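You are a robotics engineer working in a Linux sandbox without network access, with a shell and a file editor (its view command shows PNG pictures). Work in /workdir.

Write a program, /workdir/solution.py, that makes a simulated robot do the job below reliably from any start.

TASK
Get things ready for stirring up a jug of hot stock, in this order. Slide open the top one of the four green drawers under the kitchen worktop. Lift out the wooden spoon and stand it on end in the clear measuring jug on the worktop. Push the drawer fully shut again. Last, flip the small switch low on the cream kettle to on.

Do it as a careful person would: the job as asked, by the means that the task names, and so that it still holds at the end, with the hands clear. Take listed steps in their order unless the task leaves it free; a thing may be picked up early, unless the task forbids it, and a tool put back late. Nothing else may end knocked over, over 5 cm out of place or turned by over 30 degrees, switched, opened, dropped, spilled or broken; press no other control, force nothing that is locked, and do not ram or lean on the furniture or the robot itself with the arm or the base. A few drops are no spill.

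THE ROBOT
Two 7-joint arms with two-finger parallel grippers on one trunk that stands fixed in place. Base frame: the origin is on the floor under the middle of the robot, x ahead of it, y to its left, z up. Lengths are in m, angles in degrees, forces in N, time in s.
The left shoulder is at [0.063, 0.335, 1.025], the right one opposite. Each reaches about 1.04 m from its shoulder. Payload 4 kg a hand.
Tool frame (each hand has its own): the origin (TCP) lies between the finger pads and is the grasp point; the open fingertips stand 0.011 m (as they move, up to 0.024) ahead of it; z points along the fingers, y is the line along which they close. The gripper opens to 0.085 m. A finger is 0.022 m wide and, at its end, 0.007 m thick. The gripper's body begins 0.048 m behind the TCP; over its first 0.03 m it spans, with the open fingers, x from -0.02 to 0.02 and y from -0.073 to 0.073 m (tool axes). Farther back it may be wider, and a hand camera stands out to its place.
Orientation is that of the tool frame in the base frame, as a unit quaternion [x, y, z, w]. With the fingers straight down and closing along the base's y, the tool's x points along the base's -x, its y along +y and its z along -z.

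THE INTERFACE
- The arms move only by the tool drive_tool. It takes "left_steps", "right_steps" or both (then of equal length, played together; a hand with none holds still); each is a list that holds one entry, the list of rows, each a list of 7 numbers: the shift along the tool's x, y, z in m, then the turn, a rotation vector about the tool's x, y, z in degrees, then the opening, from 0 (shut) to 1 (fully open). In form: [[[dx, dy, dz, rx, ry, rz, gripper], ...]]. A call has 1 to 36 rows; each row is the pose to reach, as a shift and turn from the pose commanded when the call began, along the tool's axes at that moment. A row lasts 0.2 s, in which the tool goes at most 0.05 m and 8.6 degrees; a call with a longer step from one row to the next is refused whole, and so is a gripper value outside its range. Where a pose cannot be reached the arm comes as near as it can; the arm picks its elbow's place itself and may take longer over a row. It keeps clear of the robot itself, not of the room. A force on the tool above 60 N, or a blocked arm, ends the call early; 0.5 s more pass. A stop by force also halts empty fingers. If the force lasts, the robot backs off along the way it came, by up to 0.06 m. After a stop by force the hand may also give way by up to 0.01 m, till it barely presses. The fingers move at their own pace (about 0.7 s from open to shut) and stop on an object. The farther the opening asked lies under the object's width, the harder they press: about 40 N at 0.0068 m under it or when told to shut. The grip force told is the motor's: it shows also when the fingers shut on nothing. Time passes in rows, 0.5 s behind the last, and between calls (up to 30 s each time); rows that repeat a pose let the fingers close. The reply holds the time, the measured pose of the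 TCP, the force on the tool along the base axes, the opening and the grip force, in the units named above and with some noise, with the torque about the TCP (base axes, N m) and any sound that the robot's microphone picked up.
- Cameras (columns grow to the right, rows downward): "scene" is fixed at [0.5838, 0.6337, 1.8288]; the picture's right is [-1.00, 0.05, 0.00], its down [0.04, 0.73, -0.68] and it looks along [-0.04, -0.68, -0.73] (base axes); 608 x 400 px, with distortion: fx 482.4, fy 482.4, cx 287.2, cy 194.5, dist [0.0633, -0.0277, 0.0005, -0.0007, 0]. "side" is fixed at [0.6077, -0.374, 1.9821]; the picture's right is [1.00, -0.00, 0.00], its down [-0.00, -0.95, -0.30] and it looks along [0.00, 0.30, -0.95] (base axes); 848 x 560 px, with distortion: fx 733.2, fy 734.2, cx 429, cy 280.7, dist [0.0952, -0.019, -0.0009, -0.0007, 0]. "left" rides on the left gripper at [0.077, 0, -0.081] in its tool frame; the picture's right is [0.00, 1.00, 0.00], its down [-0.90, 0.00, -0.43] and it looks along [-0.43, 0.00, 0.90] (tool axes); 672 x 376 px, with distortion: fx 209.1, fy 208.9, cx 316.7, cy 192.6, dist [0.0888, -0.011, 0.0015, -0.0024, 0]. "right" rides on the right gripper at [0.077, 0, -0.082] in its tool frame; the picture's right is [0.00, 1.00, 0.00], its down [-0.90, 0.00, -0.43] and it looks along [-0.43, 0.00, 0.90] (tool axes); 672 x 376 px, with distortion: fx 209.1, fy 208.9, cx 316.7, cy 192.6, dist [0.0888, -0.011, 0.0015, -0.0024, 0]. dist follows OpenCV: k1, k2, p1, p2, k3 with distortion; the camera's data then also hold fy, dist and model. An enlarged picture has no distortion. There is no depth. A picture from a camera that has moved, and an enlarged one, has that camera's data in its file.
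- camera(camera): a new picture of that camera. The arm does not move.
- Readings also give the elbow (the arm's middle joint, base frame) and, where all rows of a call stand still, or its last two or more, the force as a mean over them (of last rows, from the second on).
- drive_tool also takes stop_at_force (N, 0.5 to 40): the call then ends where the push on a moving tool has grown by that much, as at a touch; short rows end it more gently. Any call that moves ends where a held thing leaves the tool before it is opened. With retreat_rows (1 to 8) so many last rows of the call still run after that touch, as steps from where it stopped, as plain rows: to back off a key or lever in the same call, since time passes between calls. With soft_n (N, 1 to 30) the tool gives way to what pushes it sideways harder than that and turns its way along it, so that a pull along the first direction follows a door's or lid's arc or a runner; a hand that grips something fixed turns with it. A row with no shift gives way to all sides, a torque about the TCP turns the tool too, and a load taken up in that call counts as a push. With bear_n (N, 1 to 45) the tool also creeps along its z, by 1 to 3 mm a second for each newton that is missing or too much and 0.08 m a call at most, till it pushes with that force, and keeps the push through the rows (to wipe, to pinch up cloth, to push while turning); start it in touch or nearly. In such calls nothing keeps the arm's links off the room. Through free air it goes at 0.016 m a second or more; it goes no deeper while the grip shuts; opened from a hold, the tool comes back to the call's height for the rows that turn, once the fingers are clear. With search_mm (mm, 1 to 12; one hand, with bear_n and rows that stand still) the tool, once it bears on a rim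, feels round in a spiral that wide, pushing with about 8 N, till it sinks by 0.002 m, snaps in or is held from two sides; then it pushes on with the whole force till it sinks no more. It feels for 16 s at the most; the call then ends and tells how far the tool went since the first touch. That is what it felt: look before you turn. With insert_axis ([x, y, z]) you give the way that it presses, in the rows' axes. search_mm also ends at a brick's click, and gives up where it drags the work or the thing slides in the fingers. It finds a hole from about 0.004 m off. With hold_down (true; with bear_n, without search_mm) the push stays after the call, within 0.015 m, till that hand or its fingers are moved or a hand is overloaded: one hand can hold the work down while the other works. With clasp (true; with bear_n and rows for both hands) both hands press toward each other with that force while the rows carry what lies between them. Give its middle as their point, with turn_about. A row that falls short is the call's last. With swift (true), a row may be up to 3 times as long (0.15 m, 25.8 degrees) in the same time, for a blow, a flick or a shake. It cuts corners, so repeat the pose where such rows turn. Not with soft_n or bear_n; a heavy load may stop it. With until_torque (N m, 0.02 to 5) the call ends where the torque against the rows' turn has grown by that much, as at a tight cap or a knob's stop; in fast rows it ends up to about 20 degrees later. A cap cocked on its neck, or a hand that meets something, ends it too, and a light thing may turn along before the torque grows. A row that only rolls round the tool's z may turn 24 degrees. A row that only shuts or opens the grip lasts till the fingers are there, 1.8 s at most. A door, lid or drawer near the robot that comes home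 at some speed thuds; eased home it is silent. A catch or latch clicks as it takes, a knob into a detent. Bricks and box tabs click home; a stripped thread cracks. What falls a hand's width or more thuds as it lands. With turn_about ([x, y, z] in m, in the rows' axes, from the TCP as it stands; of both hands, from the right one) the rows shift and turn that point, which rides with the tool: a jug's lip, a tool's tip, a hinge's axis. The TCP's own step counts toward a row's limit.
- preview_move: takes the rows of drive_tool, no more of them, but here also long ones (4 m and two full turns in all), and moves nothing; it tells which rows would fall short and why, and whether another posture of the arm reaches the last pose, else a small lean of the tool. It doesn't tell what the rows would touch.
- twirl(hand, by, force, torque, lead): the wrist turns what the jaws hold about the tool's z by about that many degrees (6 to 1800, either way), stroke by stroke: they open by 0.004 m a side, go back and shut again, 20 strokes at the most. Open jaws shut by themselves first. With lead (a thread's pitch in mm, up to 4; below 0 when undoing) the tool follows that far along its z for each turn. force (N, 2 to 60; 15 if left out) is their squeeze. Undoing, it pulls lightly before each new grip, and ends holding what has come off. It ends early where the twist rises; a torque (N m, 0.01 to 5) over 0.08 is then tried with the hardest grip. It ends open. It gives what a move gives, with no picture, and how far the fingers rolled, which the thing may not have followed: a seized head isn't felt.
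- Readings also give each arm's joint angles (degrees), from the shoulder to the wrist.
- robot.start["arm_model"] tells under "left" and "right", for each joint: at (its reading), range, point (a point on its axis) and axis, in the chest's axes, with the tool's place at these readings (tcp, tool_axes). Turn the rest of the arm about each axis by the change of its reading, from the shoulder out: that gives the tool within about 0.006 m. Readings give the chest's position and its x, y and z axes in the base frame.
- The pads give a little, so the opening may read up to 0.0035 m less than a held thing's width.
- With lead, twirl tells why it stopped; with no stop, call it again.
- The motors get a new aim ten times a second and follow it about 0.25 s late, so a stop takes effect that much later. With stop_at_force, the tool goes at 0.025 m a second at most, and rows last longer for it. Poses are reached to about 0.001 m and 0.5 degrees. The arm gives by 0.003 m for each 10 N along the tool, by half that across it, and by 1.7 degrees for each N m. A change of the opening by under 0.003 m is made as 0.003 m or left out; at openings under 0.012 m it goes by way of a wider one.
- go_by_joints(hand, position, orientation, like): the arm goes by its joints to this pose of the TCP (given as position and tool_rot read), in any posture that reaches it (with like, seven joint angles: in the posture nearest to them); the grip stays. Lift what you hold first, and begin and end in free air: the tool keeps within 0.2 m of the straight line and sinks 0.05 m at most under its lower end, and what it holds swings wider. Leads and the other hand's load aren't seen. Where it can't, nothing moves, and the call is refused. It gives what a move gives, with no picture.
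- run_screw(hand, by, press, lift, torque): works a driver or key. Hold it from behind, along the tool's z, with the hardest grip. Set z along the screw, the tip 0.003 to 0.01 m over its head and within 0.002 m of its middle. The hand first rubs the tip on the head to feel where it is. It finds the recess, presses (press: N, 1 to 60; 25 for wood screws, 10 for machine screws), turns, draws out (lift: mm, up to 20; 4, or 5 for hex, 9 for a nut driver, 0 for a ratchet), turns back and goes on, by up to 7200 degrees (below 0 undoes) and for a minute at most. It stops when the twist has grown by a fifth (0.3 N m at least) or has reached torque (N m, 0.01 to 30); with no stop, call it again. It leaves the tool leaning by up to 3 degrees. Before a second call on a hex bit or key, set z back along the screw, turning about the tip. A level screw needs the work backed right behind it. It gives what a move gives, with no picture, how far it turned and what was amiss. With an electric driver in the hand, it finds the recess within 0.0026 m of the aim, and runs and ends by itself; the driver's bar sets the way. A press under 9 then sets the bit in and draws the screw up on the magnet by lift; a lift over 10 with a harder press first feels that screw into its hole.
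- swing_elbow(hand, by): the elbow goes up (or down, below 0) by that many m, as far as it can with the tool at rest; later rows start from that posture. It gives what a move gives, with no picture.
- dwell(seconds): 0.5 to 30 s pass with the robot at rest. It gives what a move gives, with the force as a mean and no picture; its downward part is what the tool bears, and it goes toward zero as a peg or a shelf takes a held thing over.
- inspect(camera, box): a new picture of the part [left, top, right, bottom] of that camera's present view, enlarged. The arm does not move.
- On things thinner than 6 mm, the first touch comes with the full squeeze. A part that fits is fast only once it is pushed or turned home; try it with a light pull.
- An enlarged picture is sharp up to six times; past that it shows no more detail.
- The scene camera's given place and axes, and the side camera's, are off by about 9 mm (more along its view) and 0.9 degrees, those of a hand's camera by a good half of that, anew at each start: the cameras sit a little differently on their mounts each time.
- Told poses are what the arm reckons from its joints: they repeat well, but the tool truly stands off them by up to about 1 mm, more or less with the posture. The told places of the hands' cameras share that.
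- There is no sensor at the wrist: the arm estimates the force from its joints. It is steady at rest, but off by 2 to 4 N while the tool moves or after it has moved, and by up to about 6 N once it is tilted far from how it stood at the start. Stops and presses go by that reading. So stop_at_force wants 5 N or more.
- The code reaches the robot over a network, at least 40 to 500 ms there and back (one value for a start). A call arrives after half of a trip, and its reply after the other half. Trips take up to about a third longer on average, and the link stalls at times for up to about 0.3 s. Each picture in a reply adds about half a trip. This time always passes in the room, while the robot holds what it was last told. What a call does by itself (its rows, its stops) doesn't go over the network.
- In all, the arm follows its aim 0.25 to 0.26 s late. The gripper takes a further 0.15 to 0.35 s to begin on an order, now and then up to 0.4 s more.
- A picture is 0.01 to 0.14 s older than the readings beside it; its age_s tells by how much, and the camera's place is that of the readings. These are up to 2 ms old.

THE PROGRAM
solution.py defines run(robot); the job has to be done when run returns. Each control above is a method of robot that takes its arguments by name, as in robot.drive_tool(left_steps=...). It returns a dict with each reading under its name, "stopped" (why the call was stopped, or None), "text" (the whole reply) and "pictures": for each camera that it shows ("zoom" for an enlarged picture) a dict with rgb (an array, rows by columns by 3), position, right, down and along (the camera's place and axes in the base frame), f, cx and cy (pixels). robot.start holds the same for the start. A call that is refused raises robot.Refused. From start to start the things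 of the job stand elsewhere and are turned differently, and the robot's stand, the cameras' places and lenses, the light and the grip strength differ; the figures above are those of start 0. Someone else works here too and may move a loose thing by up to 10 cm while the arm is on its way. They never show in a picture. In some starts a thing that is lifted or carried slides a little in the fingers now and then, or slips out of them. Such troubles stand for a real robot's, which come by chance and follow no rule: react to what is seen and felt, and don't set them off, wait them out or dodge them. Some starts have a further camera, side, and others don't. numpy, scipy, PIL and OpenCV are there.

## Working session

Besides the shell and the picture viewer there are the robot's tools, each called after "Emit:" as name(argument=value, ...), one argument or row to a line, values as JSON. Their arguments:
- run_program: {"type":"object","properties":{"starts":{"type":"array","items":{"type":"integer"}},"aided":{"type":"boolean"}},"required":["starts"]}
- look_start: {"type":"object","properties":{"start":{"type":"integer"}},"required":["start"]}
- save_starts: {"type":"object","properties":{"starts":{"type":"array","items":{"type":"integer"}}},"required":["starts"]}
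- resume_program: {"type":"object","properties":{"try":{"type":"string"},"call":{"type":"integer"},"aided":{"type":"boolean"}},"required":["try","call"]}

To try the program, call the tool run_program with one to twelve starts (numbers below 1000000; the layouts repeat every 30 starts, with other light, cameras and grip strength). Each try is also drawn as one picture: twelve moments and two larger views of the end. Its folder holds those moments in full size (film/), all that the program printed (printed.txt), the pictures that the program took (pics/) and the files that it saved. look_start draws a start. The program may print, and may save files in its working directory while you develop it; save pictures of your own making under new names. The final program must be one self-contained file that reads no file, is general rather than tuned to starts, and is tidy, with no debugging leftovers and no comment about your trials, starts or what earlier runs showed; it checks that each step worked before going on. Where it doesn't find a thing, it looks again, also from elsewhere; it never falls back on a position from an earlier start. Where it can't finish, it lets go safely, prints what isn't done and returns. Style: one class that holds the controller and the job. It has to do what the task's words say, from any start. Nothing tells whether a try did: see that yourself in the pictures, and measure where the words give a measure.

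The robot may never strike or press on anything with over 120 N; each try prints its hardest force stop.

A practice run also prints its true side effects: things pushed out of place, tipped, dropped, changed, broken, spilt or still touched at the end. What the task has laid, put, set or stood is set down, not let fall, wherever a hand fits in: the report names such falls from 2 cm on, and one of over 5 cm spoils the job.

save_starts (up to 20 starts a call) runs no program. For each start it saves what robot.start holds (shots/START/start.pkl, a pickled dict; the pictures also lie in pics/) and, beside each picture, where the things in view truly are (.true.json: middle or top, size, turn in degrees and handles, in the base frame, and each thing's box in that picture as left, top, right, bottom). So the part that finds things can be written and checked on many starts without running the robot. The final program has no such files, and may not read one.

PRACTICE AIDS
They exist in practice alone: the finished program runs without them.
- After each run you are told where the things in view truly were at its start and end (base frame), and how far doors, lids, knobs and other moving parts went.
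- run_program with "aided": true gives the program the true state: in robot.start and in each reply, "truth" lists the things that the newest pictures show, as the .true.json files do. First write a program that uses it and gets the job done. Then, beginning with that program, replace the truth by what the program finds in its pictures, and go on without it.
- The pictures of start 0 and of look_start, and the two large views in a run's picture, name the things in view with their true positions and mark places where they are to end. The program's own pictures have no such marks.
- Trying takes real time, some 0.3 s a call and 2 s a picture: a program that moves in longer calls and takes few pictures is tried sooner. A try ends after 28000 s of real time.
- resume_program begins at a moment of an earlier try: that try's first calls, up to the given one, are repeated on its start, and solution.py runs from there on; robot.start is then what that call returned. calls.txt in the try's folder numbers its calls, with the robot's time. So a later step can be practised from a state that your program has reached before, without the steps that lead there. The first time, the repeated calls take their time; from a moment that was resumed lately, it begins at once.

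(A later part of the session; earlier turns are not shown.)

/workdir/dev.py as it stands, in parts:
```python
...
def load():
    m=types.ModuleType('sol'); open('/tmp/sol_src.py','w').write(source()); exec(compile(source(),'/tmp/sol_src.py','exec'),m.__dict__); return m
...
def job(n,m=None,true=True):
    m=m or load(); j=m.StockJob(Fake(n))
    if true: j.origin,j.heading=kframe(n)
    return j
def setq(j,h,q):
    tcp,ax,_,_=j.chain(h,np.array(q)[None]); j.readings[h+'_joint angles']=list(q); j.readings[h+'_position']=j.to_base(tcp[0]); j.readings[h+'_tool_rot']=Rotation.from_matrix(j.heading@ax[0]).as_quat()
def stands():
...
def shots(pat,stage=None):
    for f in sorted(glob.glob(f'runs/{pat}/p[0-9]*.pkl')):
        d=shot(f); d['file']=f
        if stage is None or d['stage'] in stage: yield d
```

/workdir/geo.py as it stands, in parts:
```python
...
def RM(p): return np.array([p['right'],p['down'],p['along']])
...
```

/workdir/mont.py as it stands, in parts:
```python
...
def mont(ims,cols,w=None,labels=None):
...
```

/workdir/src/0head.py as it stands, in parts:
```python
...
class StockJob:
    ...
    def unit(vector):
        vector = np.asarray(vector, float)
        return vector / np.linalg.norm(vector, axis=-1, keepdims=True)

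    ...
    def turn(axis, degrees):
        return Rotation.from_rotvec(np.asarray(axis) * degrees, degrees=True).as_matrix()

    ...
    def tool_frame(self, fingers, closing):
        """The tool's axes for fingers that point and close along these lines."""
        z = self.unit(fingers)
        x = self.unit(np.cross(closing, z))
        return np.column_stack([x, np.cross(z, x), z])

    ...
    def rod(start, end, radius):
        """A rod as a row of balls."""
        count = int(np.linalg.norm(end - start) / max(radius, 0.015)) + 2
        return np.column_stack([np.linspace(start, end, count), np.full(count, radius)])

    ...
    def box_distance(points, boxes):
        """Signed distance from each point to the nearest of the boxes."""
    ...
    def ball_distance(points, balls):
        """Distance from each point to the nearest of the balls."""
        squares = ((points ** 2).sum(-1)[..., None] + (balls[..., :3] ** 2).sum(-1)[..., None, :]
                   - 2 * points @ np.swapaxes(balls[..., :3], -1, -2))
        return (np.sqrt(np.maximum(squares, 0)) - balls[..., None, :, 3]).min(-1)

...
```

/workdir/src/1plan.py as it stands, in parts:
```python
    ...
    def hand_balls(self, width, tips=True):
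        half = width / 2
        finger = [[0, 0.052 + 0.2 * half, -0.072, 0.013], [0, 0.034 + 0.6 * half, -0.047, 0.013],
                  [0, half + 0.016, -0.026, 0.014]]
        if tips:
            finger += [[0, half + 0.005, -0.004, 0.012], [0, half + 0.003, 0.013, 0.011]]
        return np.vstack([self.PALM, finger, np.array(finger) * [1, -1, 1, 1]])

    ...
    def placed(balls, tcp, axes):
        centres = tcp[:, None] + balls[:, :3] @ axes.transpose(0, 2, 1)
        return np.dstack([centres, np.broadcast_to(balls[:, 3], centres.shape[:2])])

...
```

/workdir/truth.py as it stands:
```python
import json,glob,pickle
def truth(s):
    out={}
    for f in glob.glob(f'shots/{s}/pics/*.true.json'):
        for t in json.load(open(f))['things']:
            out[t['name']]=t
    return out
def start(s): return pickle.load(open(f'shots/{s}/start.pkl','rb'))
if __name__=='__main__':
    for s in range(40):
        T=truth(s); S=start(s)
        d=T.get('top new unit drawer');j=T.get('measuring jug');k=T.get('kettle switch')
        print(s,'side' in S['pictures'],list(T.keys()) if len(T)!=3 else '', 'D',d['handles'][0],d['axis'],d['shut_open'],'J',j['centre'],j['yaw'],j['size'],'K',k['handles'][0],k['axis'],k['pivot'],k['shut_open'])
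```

Emit:
run_program(
  starts=[0,3,9,20],
  aided=true,
)

```text
start 0: the program ran to its end; ended at 157 s after 64 calls; force stops 0; side effects: none; picture: runs/010_start0/film.png
truly, at the start (base frame, m): top new unit drawer middle [0.975, 0.095, 0.778], slid to 0.0 (shut 0.0, open 0.475); measuring jug middle [0.797, -0.18, 0.982], turned 90.0 degrees; kettle switch middle [0.91, -0.118, 0.948], turned to 0.0 degrees (shut 0.0, open 14.0)
truly, at the end (base frame, m): top new unit drawer middle [0.975, 0.095, 0.778], slid to 0.0 (shut 0.0, open 0.475); wooden spoon middle [0.796, -0.241, 1.035], turned 95.0 degrees; measuring jug middle [0.797, -0.182, 0.982], turned 90.0 degrees; kettle switch middle [0.91, -0.118, 0.948], turned to 0.0 degrees (shut 0.0, open 14.0); teaspoon middle [0.798, 0.07, 0.917], turned 100.0 degrees; kettle lid middle [0.984, -0.036, 1.125], turned to -0.0 degrees (shut 0.0, open 82.0); kettle middle [0.993, -0.062, 1.024], turned -70.0 degrees; kettle base middle [0.982, -0.033, 0.921], turned -70.0 degrees; toaster browning dial middle [0.859, 0.2, 0.948], turned to 100.0 degrees (shut 0.0, open 250.0); kitchen scale middle [0.928, -0.35, 0.919], turned -90.0 degrees; kitchen scale tare button middle [0.842, -0.405, 0.929], slid to -0.0 (shut 0.0, open 0.002); toaster cancel button middle [0.863, 0.26, 0.948], slid to -0.0 (shut 0.0, open 0.002); toaster lever middle [0.969, 0.23, 1.036], slid to -0.0 (shut 0.0, open 0.076); washing machine soap drawer middle [0.835, -0.306, 0.75], slid to 0.0 (shut 0.0, open 0.2); toaster middle [1.0, 0.23, 1.005], turned -90.0 degrees
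truly, parts that move: top new unit drawer slides from 0 (shut) to 475 (open) mm: 0 at the start, 0 to 449.1 on the way, 0 at the end; kettle switch turns from 0 (shut) to 14 (open) degrees: 0 at the start, 0 to 0 on the way, 0 at the end; toaster browning dial turns from 0 (shut) to 250 (open) degrees: 100 at the start, 100 to 100 on the way, 100 at the end; kitchen scale tare button slides from 0 (shut) to 2 (open) mm: -0 at the start, -0 to -0 on the way, -0 at the end; microwave timer dial turns from 0 (shut) to 300 (open) degrees: 0 at the start, 0 to 0 on the way, 0 at the end; toaster cancel button slides from 0 (shut) to 2 (open) mm: -0 at the start, -0 to -0 on the way, -0 at the end; microwave door turns from 0 (shut) to 100 (open) degrees: 0 at the start, 0 to 0 on the way, 0 at the end; second new unit drawer slides from 0 (shut) to 475 (open) mm: 0 at the start, 0 to 0 on the way, 0 at the end
no arm can reach the kettle's switch

start 3: the program ran to its end; ended at 152 s after 58 calls; force stops 0; side effects: none; picture: runs/010_start3/film.png
truly, at the start (base frame, m): top new unit drawer middle [0.725, 0.045, 0.778], slid to 0.0 (shut 0.0, open 0.475); measuring jug middle [0.547, -0.23, 0.982], turned 90.0 degrees; kettle switch middle [0.66, -0.168, 0.948], turned to 0.0 degrees (shut 0.0, open 14.0); teaspoon middle [0.548, 0.02, 0.917], turned 100.0 degrees; toaster browning dial middle [0.609, 0.15, 0.948], turned to 100.0 degrees (shut 0.0, open 250.0); toaster cancel button middle [0.613, 0.21, 0.948], slid to -0.0 (shut 0.0, open 0.002); kettle lid middle [0.734, -0.086, 1.125], turned to -0.0 degrees (shut 0.0, open 82.0); toaster lever middle [0.719, 0.18, 1.036], slid to -0.0 (shut 0.0, open 0.076); microwave power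 dial middle [0.508, 0.507, 1.104], turned to 180.0 degrees (shut 0.0, open 180.0); mug middle [0.578, 0.35, 0.957], turned -150.0 degrees
truly, at the end (base frame, m): top new unit drawer middle [0.725, 0.045, 0.778], slid to 0.0 (shut 0.0, open 0.475); wooden spoon middle [0.547, -0.291, 1.035], turned 95.0 degrees; measuring jug middle [0.547, -0.232, 0.982], turned 90.0 degrees; kettle switch middle [0.66, -0.168, 0.948], turned to 0.0 degrees (shut 0.0, open 14.0); teaspoon middle [0.548, 0.02, 0.917], turned 100.0 degrees; kettle lid middle [0.734, -0.086, 1.125], turned to -0.0 degrees (shut 0.0, open 82.0); kettle middle [0.743, -0.112, 1.024], turned -70.0 degrees; kettle base middle [0.732, -0.083, 0.921], turned -70.0 degrees; toaster browning dial middle [0.609, 0.15, 0.948], turned to 100.0 degrees (shut 0.0, open 250.0); kitchen scale middle [0.678, -0.4, 0.919], turned -90.0 degrees; kitchen scale tare button middle [0.592, -0.455, 0.929], slid to -0.0 (shut 0.0, open 0.002); toaster cancel button middle [0.613, 0.21, 0.948], slid to -0.0 (shut 0.0, open 0.002); toaster lever middle [0.719, 0.18, 1.036], slid to -0.0 (shut 0.0, open 0.076); washing machine soap drawer middle [0.585, -0.356, 0.75], slid to 0.0 (shut 0.0, open 0.2); toaster middle [0.75, 0.18, 1.005], turned -90.0 degrees
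truly, parts that move: top new unit drawer slides from 0 (shut) to 475 (open) mm: 0 at the start, 0 to 320.8 on the way, 0 at the end; kettle switch turns from 0 (shut) to 14 (open) degrees: 0 at the start, 0 to 0 on the way, 0 at the end; toaster browning dial turns from 0 (shut) to 250 (open) degrees: 100 at the start, 100 to 100 on the way, 100 at the end; toaster cancel button slides from 0 (shut) to 2 (open) mm: -0 at the start, -0 to -0 on the way, -0 at the end; kettle lid turns from 0 (shut) to 82 (open) degrees: -0 at the start, -0 to -0 on the way, -0 at the end; toaster lever slides from 0 (shut) to 76 (open) mm: -0 at the start, -0 to -0 on the way, -0 at the end; microwave power dial turns from 0 (shut) to 180 (open) degrees: 180 at the start, 180 to 180 on the way, 180 at the end; kitchen scale tare button slides from 0 (shut) to 2 (open) mm: -0 at the start, -0 to -0 on the way, -0 at the end
no arm can reach the kettle's switch

start 9: the program ran to its end; ended at 213 s after 101 calls; force stops 0; side effects: none; picture: runs/010_start9/film.png
truly, at the start (base frame, m): top new unit drawer middle [0.686, -0.552, 0.778], slid to 0.0 (shut 0.0, open 0.475); measuring jug middle [0.365, -0.62, 0.982], turned 45.0 degrees; kettle switch middle [0.489, -0.657, 0.948], turned to 0.0 degrees (shut 0.0, open 14.0); teaspoon middle [0.543, -0.444, 0.917], turned 55.0 degrees
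truly, at the end (base frame, m): top new unit drawer middle [0.686, -0.552, 0.778], slid to 0.0 (shut 0.0, open 0.475); wooden spoon middle [0.322, -0.663, 1.035], turned 49.0 degrees; measuring jug middle [0.364, -0.621, 0.982], turned 45.0 degrees; kettle switch middle [0.489, -0.657, 0.948], turned to 0.0 degrees (shut 0.0, open 14.0); kettle lid middle [0.599, -0.65, 1.125], turned to -0.0 degrees (shut 0.0, open 82.0); kettle middle [0.587, -0.676, 1.024], turned -115.0 degrees; kettle base middle [0.6, -0.647, 0.921], turned -115.0 degrees; teaspoon middle [0.543, -0.444, 0.917], turned 55.0 degrees; kitchen scale middle [0.338, -0.833, 0.919], turned -135.0 degrees; kitchen scale tare button middle [0.238, -0.811, 0.929], slid to -0.0 (shut 0.0, open 0.002); grout float middle [-0.453, 0.212, 0.855], turned 39.0 degrees; toaster browning dial middle [0.678, -0.396, 0.948], turned to 100.0 degrees (shut 0.0, open 250.0); toaster lever middle [0.777, -0.452, 1.036], slid to -0.0 (shut 0.0, open 0.076); toaster middle [0.799, -0.474, 1.005], turned -135.0 degrees; washing machine soap drawer middle [0.303, -0.736, 0.75], slid to 0.0 (shut 0.0, open 0.2); toaster cancel button middle [0.723, -0.356, 0.948], slid to -0.0 (shut 0.0, open 0.002)
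truly, parts that move: top new unit drawer slides from 0 (shut) to 475 (open) mm: 0 at the start, 0 to 253.9 on the way, 0 at the end; kettle switch turns from 0 (shut) to 14 (open) degrees: 0 at the start, 0 to 0 on the way, 0 at the end; kitchen scale tare button slides from 0 (shut) to 2 (open) mm: -0 at the start, -0 to -0 on the way, -0 at the end; toaster browning dial turns from 0 (shut) to 250 (open) degrees: 100 at the start, 100 to 100 on the way, 100 at the end; toaster cancel button slides from 0 (shut) to 2 (open) mm: -0 at the start, -0 to -0 on the way, -0 at the end; microwave timer dial turns from 0 (shut) to 300 (open) degrees: 0 at the start, 0 to 0 on the way, 0 at the end; washing machine program dial turns from 0 (shut) to 315 (open) degrees: -0 at the start, -0 to -0 on the way, -0 at the end; washing machine soap drawer slides from 0 (shut) to 200 (open) mm: 0 at the start, 0 to 0 on the way, 0 at the end
no arm can reach the kettle's switch

start 20: the program ran to its end; ended at 217 s after 110 calls; force stops 0; side effects: none; picture: runs/010_start20/film.png
truly, at the start (base frame, m): top new unit drawer middle [0.693, 0.332, 0.778], slid to 0.0 (shut 0.0, open 0.475); measuring jug middle [0.762, 0.012, 0.982], turned 135.0 degrees; kettle switch middle [0.798, 0.136, 0.948], turned to 0.0 degrees (shut 0.0, open 14.0); microwave power dial middle [0.214, 0.506, 1.104], turned to 180.0 degrees (shut 0.0, open 180.0); toaster cancel button middle [0.497, 0.37, 0.948], slid to -0.0 (shut 0.0, open 0.002); toaster browning dial middle [0.537, 0.325, 0.948], turned to 100.0 degrees (shut 0.0, open 250.0); mug middle [0.373, 0.444, 0.957], turned -105.0 degrees; microwave timer dial middle [0.214, 0.506, 1.007], turned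 to 0.0 degrees (shut 0.0, open 300.0); teaspoon middle [0.585, 0.19, 0.917], turned 145.0 degrees; toaster lever middle [0.593, 0.424, 1.036], slid to -0.0 (shut 0.0, open 0.076)
truly, at the end (base frame, m): top new unit drawer middle [0.693, 0.332, 0.778], slid to 0.0 (shut 0.0, open 0.475); wooden spoon middle [0.804, -0.031, 1.035], turned 137.0 degrees; measuring jug middle [0.762, 0.011, 0.982], turned 135.0 degrees; kettle switch middle [0.798, 0.136, 0.948], turned to 0.0 degrees (shut 0.0, open 14.0); teaspoon middle [0.585, 0.19, 0.917], turned 145.0 degrees; kettle lid middle [0.792, 0.246, 1.125], turned to -0.0 degrees (shut 0.0, open 82.0); kettle middle [0.817, 0.233, 1.024], turned -25.0 degrees; kettle base middle [0.788, 0.247, 0.921], turned -25.0 degrees; toaster browning dial middle [0.537, 0.325, 0.948], turned to 100.0 degrees (shut 0.0, open 250.0); kitchen scale middle [0.974, -0.016, 0.919], turned -45.0 degrees; kitchen scale tare button middle [0.952, -0.115, 0.929], slid to -0.0 (shut 0.0, open 0.002); toaster cancel button middle [0.497, 0.37, 0.948], slid to -0.0 (shut 0.0, open 0.002); toaster lever middle [0.593, 0.424, 1.036], slid to -0.0 (shut 0.0, open 0.076); washing machine soap drawer middle [0.878, -0.05, 0.75], slid to 0.0 (shut 0.0, open 0.2); grout float middle [-0.071, -0.806, 0.855], turned 129.0 degrees; toaster middle [0.615, 0.445, 1.005], turned -45.0 degrees
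truly, parts that move: top new unit drawer slides from 0 (shut) to 475 (open) mm: 0 at the start, 0 to 262 on the way, 0 at the end; kettle switch turns from 0 (shut) to 14 (open) degrees: 0 at the start, 0 to 0 on the way, 0 at the end; microwave power dial turns from 0 (shut) to 180 (open) degrees: 180 at the start, 180 to 180 on the way, 180 at the end; toaster cancel button slides from 0 (shut) to 2 (open) mm: -0 at the start, -0 to -0 on the way, -0 at the end; toaster browning dial turns from 0 (shut) to 250 (open) degrees: 100 at the start, 100 to 100 on the way, 100 at the end; microwave timer dial turns from 0 (shut) to 300 (open) degrees: 0 at the start, 0 to 0 on the way, 0 at the end; toaster lever slides from 0 (shut) to 76 (open) mm: -0 at the start, -0 to -0 on the way, -0 at the end; kettle lid turns from 0 (shut) to 82 (open) degrees: -0 at the start, -0 to -0 on the way, -0 at the end
no arm can reach the kettle's switch
```

```bash
cd /workdir
grep -v go_by runs/010_start20/log.txt | sed 's/q=\[[^]]*\]//; s/stopped in row//' | cut -c1-170 | tail -62
```

```text
  #32 t=68.3 drive l p=[-0.08   0.021  0.786] F=[-1.7 -0.   0.4] w=0.0125     
  #33 t=72.8 drive l p=[-0.097 -0.07   0.786] F=[-1.6  1.2  2.4] w=0.0125     
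  #34 t=74.4 drive l p=[-0.096 -0.07   0.784] F=[-1.3  0.4  0.1] w=0.0359     
  #35 t=75.5 drive l p=[-0.096 -0.07   0.844] F=[ 0.6 -0.2 -1.4] w=0.0359     
  #36 t=78.0 drive l p=[-0.096 -0.07   0.844] F=[ 0.3 -0.3 -1.1] w=0.0848     
>> found spoon [-0.097  0.001  0.767] [0.01 1.   0.02] tilt 0 jug [ 0.067 -0.275  0.982] 0
  #41 t=86.3 drive l p=[-0.14  0.    0.98] F=[-0.2  0.2  0.4] w=0.0395     
>> pregrasp spoon [-0.097  0.001  0.767] [0.01 1.   0.02] tilt 0 jug [ 0.067 -0.275  0.982] 0
  #44 t=90.6 drive l p=[-0.097 -0.088  0.844] F=[-1.3  0.  -0.4] w=0.0356     
  #45 t=92.0 drive l p=[-0.098 -0.072  0.797] F=[-0.9 -0.2  0.1] w=0.0356     
  #46 t=94.0 drive l p=[-0.098 -0.073  0.785] F=[-0.2  0.5  1.5] w=0.0356   {'stop_at_force': 6}  6 (left hand): the force on the tool changed by as much as was asked; th
  #47 t=94.9 drive l p=[-0.098 -0.073  0.788] F=[ 0.5  0.2 -0.1] w=0.0356     
  #48 t=96.6 drive l p=[-0.098 -0.073  0.788] F=[0.5 0.2 0.1] w=0.012     
  #49 t=98.1 drive l p=[-0.098 -0.073  0.824] F=[-0.4 -0.4 -2.2] w=0.0     5 (left hand): the held thing left the tool; the commanded pose is now the measured one ['stopp
  #50 t=99.7 drive l p=[-0.098 -0.073  0.824] F=[-0.4 -0.5 -1.9] w=0.0359     
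  #51 t=100.8 drive l p=[-0.098 -0.088  0.882] F=[-0.3 -0.4 -1.4] w=0.0359     
  #52 t=103.3 drive l p=[-0.098 -0.088  0.882] F=[-0.3 -0.3 -0.9] w=0.0853     
>> found spoon [-0.098 -0.001  0.767] [0.02 1.   0.02] tilt 13 jug [ 0.067 -0.275  0.982] 0
  #57 t=113.8 drive l p=[-0.14  0.    0.98] F=[-0.5 -0.6  0.9] w=0.0403     
>> pregrasp spoon [-0.098 -0.001  0.767] [0.02 1.   0.02] tilt 13 jug [ 0.067 -0.275  0.982] 0
  #60 t=118.4 drive l p=[-0.1   -0.09   0.844] F=[-0.5 -1.3  0.1] w=0.0364     
  #61 t=120.0 drive l p=[-0.1   -0.074  0.798] F=[-1.6 -0.2 -0.4] w=0.0364     
  #62 t=122.1 drive l p=[-0.101 -0.074  0.784] F=[-1.1  0.8  0.6] w=0.0364   {'stop_at_force': 6}  7 (left hand): the force on the tool changed by as much as was asked; t
  #63 t=123.0 drive l p=[-0.101 -0.074  0.788] F=[-0.8  0.8 -1. ] w=0.0364     
  #64 t=124.6 drive l p=[-0.1   -0.074  0.787] F=[-0.8  0.6  0.1] w=0.0125     
  #65 t=126.4 drive l p=[-0.1   -0.075  0.846] F=[-0.6 -0.4  0.1] w=0.0     6 (left hand): the held thing left the tool; the commanded pose is now the measured one ['stop
  #66 t=128.2 drive l p=[-0.1   -0.074  0.846] F=[-0.8 -0.4  0.4] w=0.0359     
  #67 t=129.3 drive l p=[-0.1   -0.09   0.905] F=[-2.2 -0.6  0.7] w=0.0359     
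  #68 t=131.9 drive l p=[-0.099 -0.09   0.904] F=[-2.3 -0.4  1.2] w=0.0853     
>> found spoon [-0.1   -0.004  0.767] [0.05 1.   0.02] tilt 13 jug [ 0.067 -0.275  0.982] 0
  #73 t=142.4 drive l p=[-0.15  -0.041  0.966] F=[-0.7 -0.3 -1.2] w=0.0403     
>> pregrasp spoon [-0.1   -0.004  0.767] [0.05 1.   0.02] tilt 13 jug [ 0.067 -0.275  0.982] 0
  #76 t=149.8 drive l p=[-0.104 -0.092  0.844] F=[-0.8 -0.4 -0.1] w=0.0364     
  #77 t=151.3 drive l p=[-0.103 -0.077  0.797] F=[-2.4 -1.  -0.2] w=0.0364     
  #78 t=153.3 drive l p=[-0.103 -0.077  0.785] F=[-0.9  0.1  0.9] w=0.0364   {'stop_at_force': 6}  6 (left hand): the force on the tool changed by as much as was asked; t
  #79 t=154.1 drive l p=[-0.103 -0.078  0.788] F=[-1.3  0.1 -1.1] w=0.0364     
  #80 t=155.6 drive l p=[-0.103 -0.078  0.788] F=[-1.3  0.1 -1. ] w=0.0125     
  #81 t=158.6 drive l p=[-0.103 -0.077  0.936] F=[-0.3 -0.8 -1. ] w=0.0125     
>> lifted spoon [-0.1   -0.003  0.914] [0.05 1.   0.02] tilt 10 jug [ 0.067 -0.275  0.982] 0
>>    in hand [0.079 0.001 0.004] [-0.97  0.    0.24] believed [ 0.079 -0.     0.002] [-0.97  0.    0.26]
>> hover spoon [ 0.066 -0.291  1.242] [-0.01  0.01 -1.  ] tilt 91 jug [ 0.067 -0.275  0.982] 0
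>>    in hand [0.077 0.001 0.004] [-0.97 -0.    0.24] believed [ 0.079 -0.     0.002] [-0.97  0.    0.26]
>> hover spoon [ 0.066 -0.291  1.242] [-0.01  0.01 -1.  ] tilt 91 jug [ 0.067 -0.275  0.982] 0
>>    in hand [0.077 0.001 0.004] [-0.97 -0.    0.24] believed [ 0.079 -0.     0.002] [-0.97  0.    0.26]
>> watch True spoon [ 0.066 -0.291  1.242] [ 0.  0. -1.] tilt 91 jug [ 0.067 -0.275  0.982] 0
>>    in hand [0.076 0.001 0.002] [-0.97 -0.    0.26] believed [ 0.079 -0.     0.002] [-0.97  0.    0.26]
  #89 t=174.9 drive l p=[ 0.051 -0.258  1.169] F=[ 0.1  0.3 -1.2] w=0.012     
  #90 t=177.5 drive l p=[ 0.051 -0.258  1.14 ] F=[-0.6 -1.5 -0.1] w=0.012   {'stop_at_force': 5}  10 (left hand): the force on the tool changed by as much as was asked; t
  #91 t=178.4 drive l p=[ 0.051 -0.258  1.142] F=[-0.5 -1.2 -2.7] w=0.012     
  #92 t=180.8 drive l p=[ 0.051 -0.329  1.134] F=[-0.7  1.6 -1.6] w=0.012     
  #93 t=182.4 drive l p=[ 0.051 -0.329  1.134] F=[-0.9  1.5 -1.4] w=0.0601     
  #94 t=184.0 drive l p=[-0.002 -0.295  1.166] F=[-0.4 -1.  -0.4] w=0.0601     
>> stood spoon [ 0.066 -0.335  1.035] [ 0.   0.6 -0.8] tilt 55 jug [ 0.066 -0.276  0.982] 0
>> shut
  #97 t=190.7 drive l p=[-1.000e-03 -2.950e-01  1.166e+00] F=[-0.9 -0.4 -0.5] w=0.04     
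  #101 t=200.0 drive l p=[-0.262 -0.     0.796] F=[-1.8 -1.2 -1.7] w=0.04   {'stop_at_force': 10}  
  #102 t=201.8 drive l p=[-0.263 -0.     0.797] F=[-1.6 -1.3 -1.2] w=0.0117     
  #103 t=205.1 drive l p=[-0.021  0.001  0.796] F=[-2.5  1.2 -2. ] w=0.0117     
  #104 t=207.6 drive l p=[-0.     0.001  0.797] F=[-2.4  3.3 -0.5] w=0.0117   {'stop_at_force': 15}  9 (left hand): the force on the tool changed by as much as was asked;
  #105 t=209.2 drive l p=[-0.    -0.001  0.796] F=[-1.  -0.1 -0.6] w=0.04     
  #106 t=210.4 drive l p=[-0.037  0.015  0.817] F=[-0.3 -0.3 -1.2] w=0.04     
  #107 t=212.2 drive l p=[-0.037  0.015  0.817] F=[ 0.4 -0.6 -0.7] w=0.0848     
```

View /workdir/runs/010_start20/film.png

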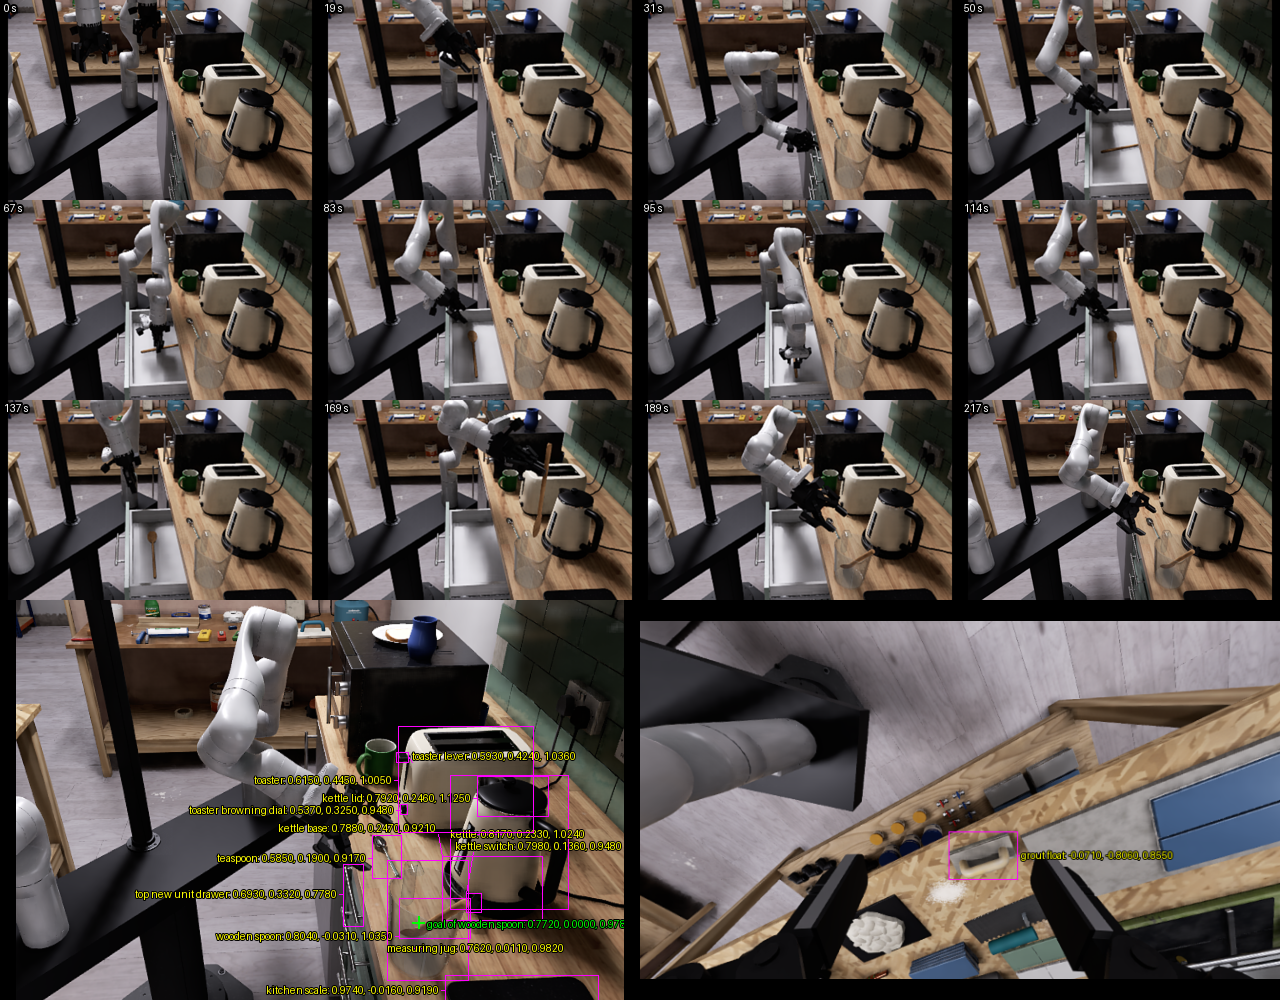

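```bash
cd /workdir && cat > t3.py <<'EOF'
from dev import *
from itertools import product
m=load(); X,Y,Z=np.eye(3)
j=job(0,m); j.jug=np.array([.067,-.29,.91])
j.things['kettle']=j.rod(np.array([.252,-.128,.95]),np.array([.252,-.128,1.08]),.082); j.things['jug']=j.rod(j.jug+.05*Z,j.jug+.11*Z,.068)
j.things['kettle handle']=j.rod(np.array([.285,-.225,.98]),np.array([.285,-.225,1.1]),.035)
j.things['jh']=j.rod(np.array([.067,-.21,.97]),np.array([.067,-.21,1.02]),.025)
paddle=np.array([.177,-.217,.956]); outward=j.unit([-.028,-.034,0])
for azimuth,pitch in product(range(-90,91,15),(20,35,50,65,80)):
    best=(-1,)
    for roll in range(0,360,45):
        ahead = j.turn(Z, azimuth) @ -outward
        fingers = j.turn(np.cross(Z, ahead), pitch) @ ahead
        axes = j.tool_frame(fingers, j.turn(fingers, roll) @ np.cross(Z, ahead))
        lowest = j.FINGERTIP * Z - np.sign(axes[2].round(3)) * [0.011, 0.007, 0]
        touch = paddle - axes @ lowest
        b=j.placed(j.hand_balls(0,False),(touch-.016*Z)[None],axes[None])[0]
        g={k:(j.ball_distance(b[:,:3],v)-b[:,3]).min() for k,v in j.things.items()}; g['room']=(j.box_distance(b[:,:3],j.ROOM)-b[:,3]).min()
        k=min(g,key=g.get); best=max(best,(round(float(g[k]),3),roll,k))
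    if best[0]>-.005: print(azimuth,pitch,best)
EOF
python3 t3.py; python3 - <<'EOF'
import sys; sys.path.insert(0,'/workdir')
import os; os.chdir('/workdir')
from dev import *; from mont import mont
ims=[d['pic']['rgb'][...,::-1] for d in shots('010_start[03]',('switch','watch','hoverown','stood'))]
cv2.imwrite('v/a.png',mont(ims,2,600))
EOF
```

```text
-90 20 (-0.003, 315, 'jh')
-90 80 (-0.004, 225, 'kettle')
-60 80 (-0.004, 270, 'kettle')
-45 80 (0.001, 270, 'kettle')
0 80 (-0.001, 315, 'kettle')
45 20 (0.007, 270, 'jug')
45 35 (0.004, 225, 'jug')
45 50 (0.001, 315, 'jug')
45 65 (-0.004, 315, 'jug')
45 80 (-0.002, 0, 'kettle')
60 20 (0.003, 315, 'room')
60 35 (0.017, 315, 'kettle handle')
60 50 (0.014, 315, 'kettle')
60 65 (-0.001, 45, 'kettle')
75 20 (0.006, 45, 'kettle handle')
75 35 (0.005, 315, 'kettle handle')
75 50 (0.004, 135, 'kettle')
```

View /workdir/v/a.png

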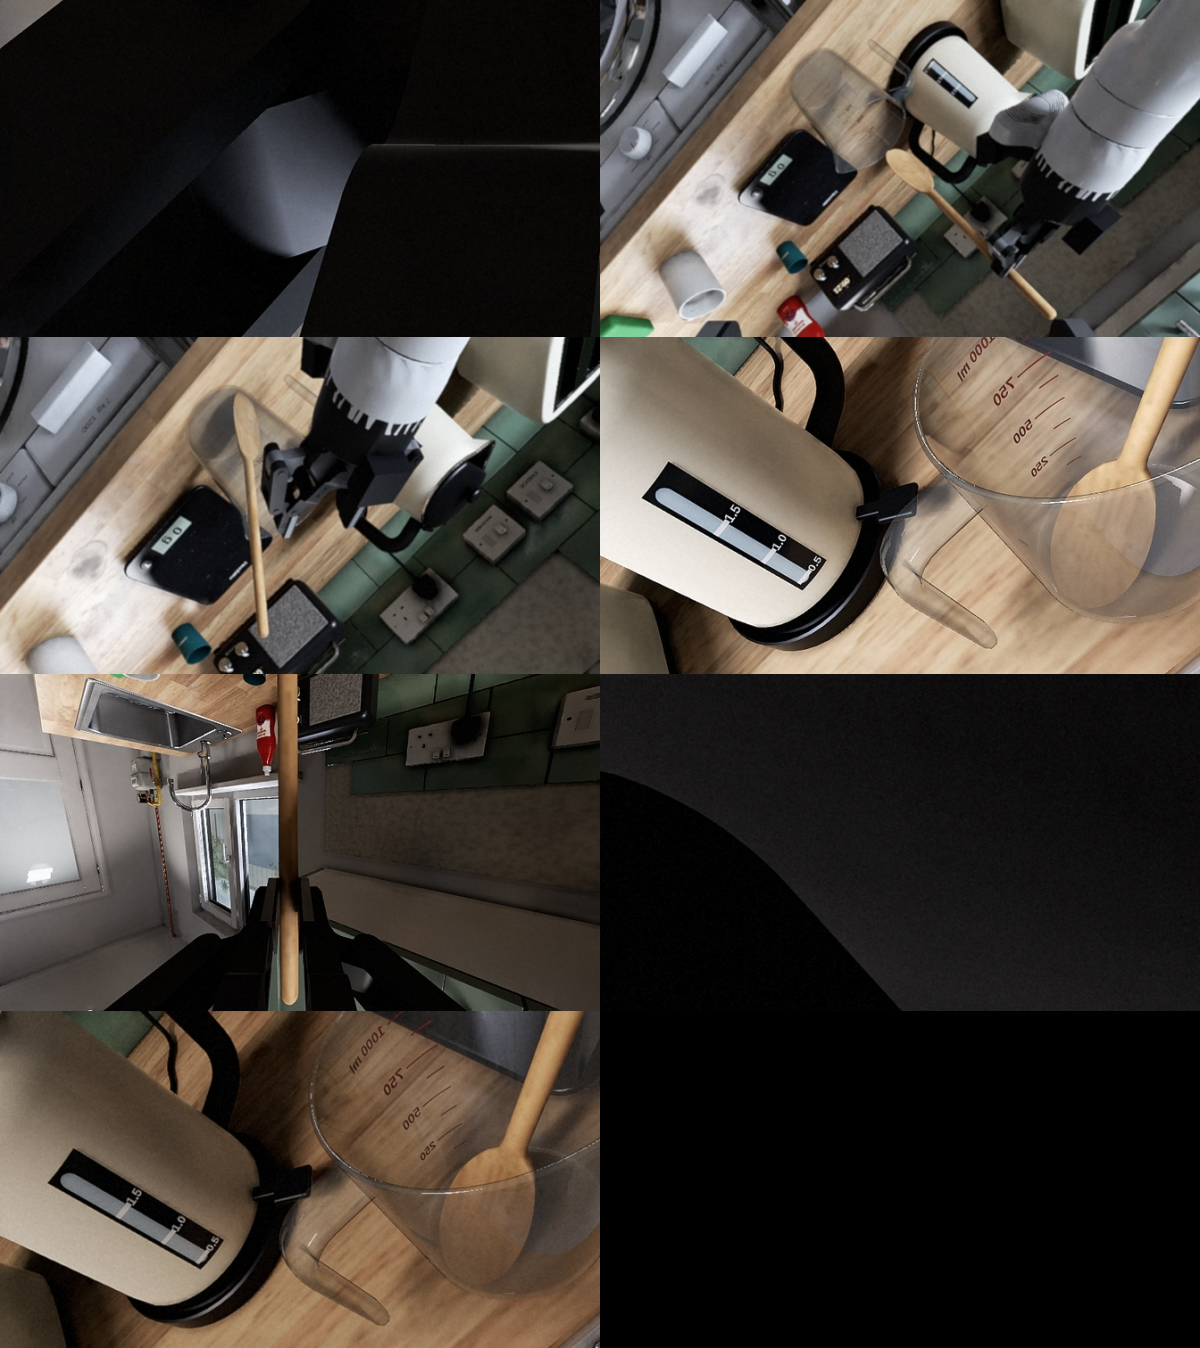

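```bash
cd /workdir && cat > t4.py <<'EOF'
from dev import *; from geo import *; from mont import mont
ims=[]; T={}
for d in shots('010_start*'):
    if '010_start0' in d['file']:
        for t in d['truth']: T[t['name']]=t
for k in T:
    if 'kettle' in k: print({a:b for a,b in T[k].items() if a!='box'})
def rect(d,c,hw,z0,z1,res=.0005):
    p=d['pic']; O,R=d['origin'],d['heading']; cam=(p['position']-O)@R
    v=(c-cam)*[1,1,0]; v/=np.linalg.norm(v); side=np.cross(v,[0,0,1])
    u,z=np.meshgrid(np.arange(-hw,hw,res),np.arange(z1,z0,-res))
    P=c*[1,1,0]+u[...,None]*side+z[...,None]*np.array([0,0,1]); q=(P@R.T+O-p['position'])@RM(p).T
    out=cv2.remap(p['rgb'][...,::-1],np.float32(q[...,0]/q[...,2]*p['f']+p['cx']),np.float32(q[...,1]/q[...,2]*p['f']+p['cy']),cv2.INTER_CUBIC)
    for g in np.arange(-.1,.11,.02): x=int((g+hw)/res); out[::6,x]=(0,255,255); cv2.putText(out,'%d'%round(g*1000),(x-10,12),0,.4,(0,0,255),1)
    for g in np.arange(.92,z1,.02): y=int((z1-g)/res); out[y,::6]=(0,255,255); cv2.putText(out,'%.2f'%g,(0,y),0,.4,(0,0,255),1)
    print(d['file'],cam.round(2)); return out
for d in shots('010_start0',('watch','top1')):
    ims.append(rect(d,np.array([.252,-.128,0]),.14,.87,1.19))
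for d in shots('010_start9',('watch',)):
    ims.append(rect(d,np.array([.067,-.29,0]),.14,.87,1.19))
cv2.imwrite('v/a.png',mont(ims,3))
EOF
python3 t4.py
```

```text
{'name': 'kettle switch', 'centre': [0.91, -0.118, 0.948], 'handles': [[0.907, -0.122, 0.952]], 'moves': 'turns', 'axis': [0.77, -0.64, 0.0], 'pivot': [0.935, -0.088, 0.948], 'now': 0.0, 'shut_open': [0.0, 14.0]}
{'name': 'kettle lid', 'centre': [0.984, -0.036, 1.125], 'handles': [[0.977, -0.021, 1.148]], 'moves': 'turns', 'axis': [0.94, 0.34, 0.0], 'pivot': [1.003, -0.091, 1.125], 'now': -0.0, 'shut_open': [0.0, 82.0]}
{'name': 'kettle', 'centre': [0.993, -0.062, 1.024], 'size': [0.219, 0.156, 0.196], 'yaw': -70.0, 'tilt': 0, 'foot_top_z': [0.926, 1.122], 'handles': [[1.025, -0.15, 1.039]]}
{'name': 'kettle base', 'centre': [0.982, -0.033, 0.921], 'size': [0.179, 0.179, 0.023], 'yaw': -70.0, 'tilt': 0, 'foot_top_z': [0.91, 0.933]}
runs/010_start0/p008.pkl [-0.18 -0.34  1.33]
runs/010_start0/p038.pkl [-0.41 -0.29  1.39]
runs/010_start9/p071.pkl [-0.38 -0.03  1.3 ]
```

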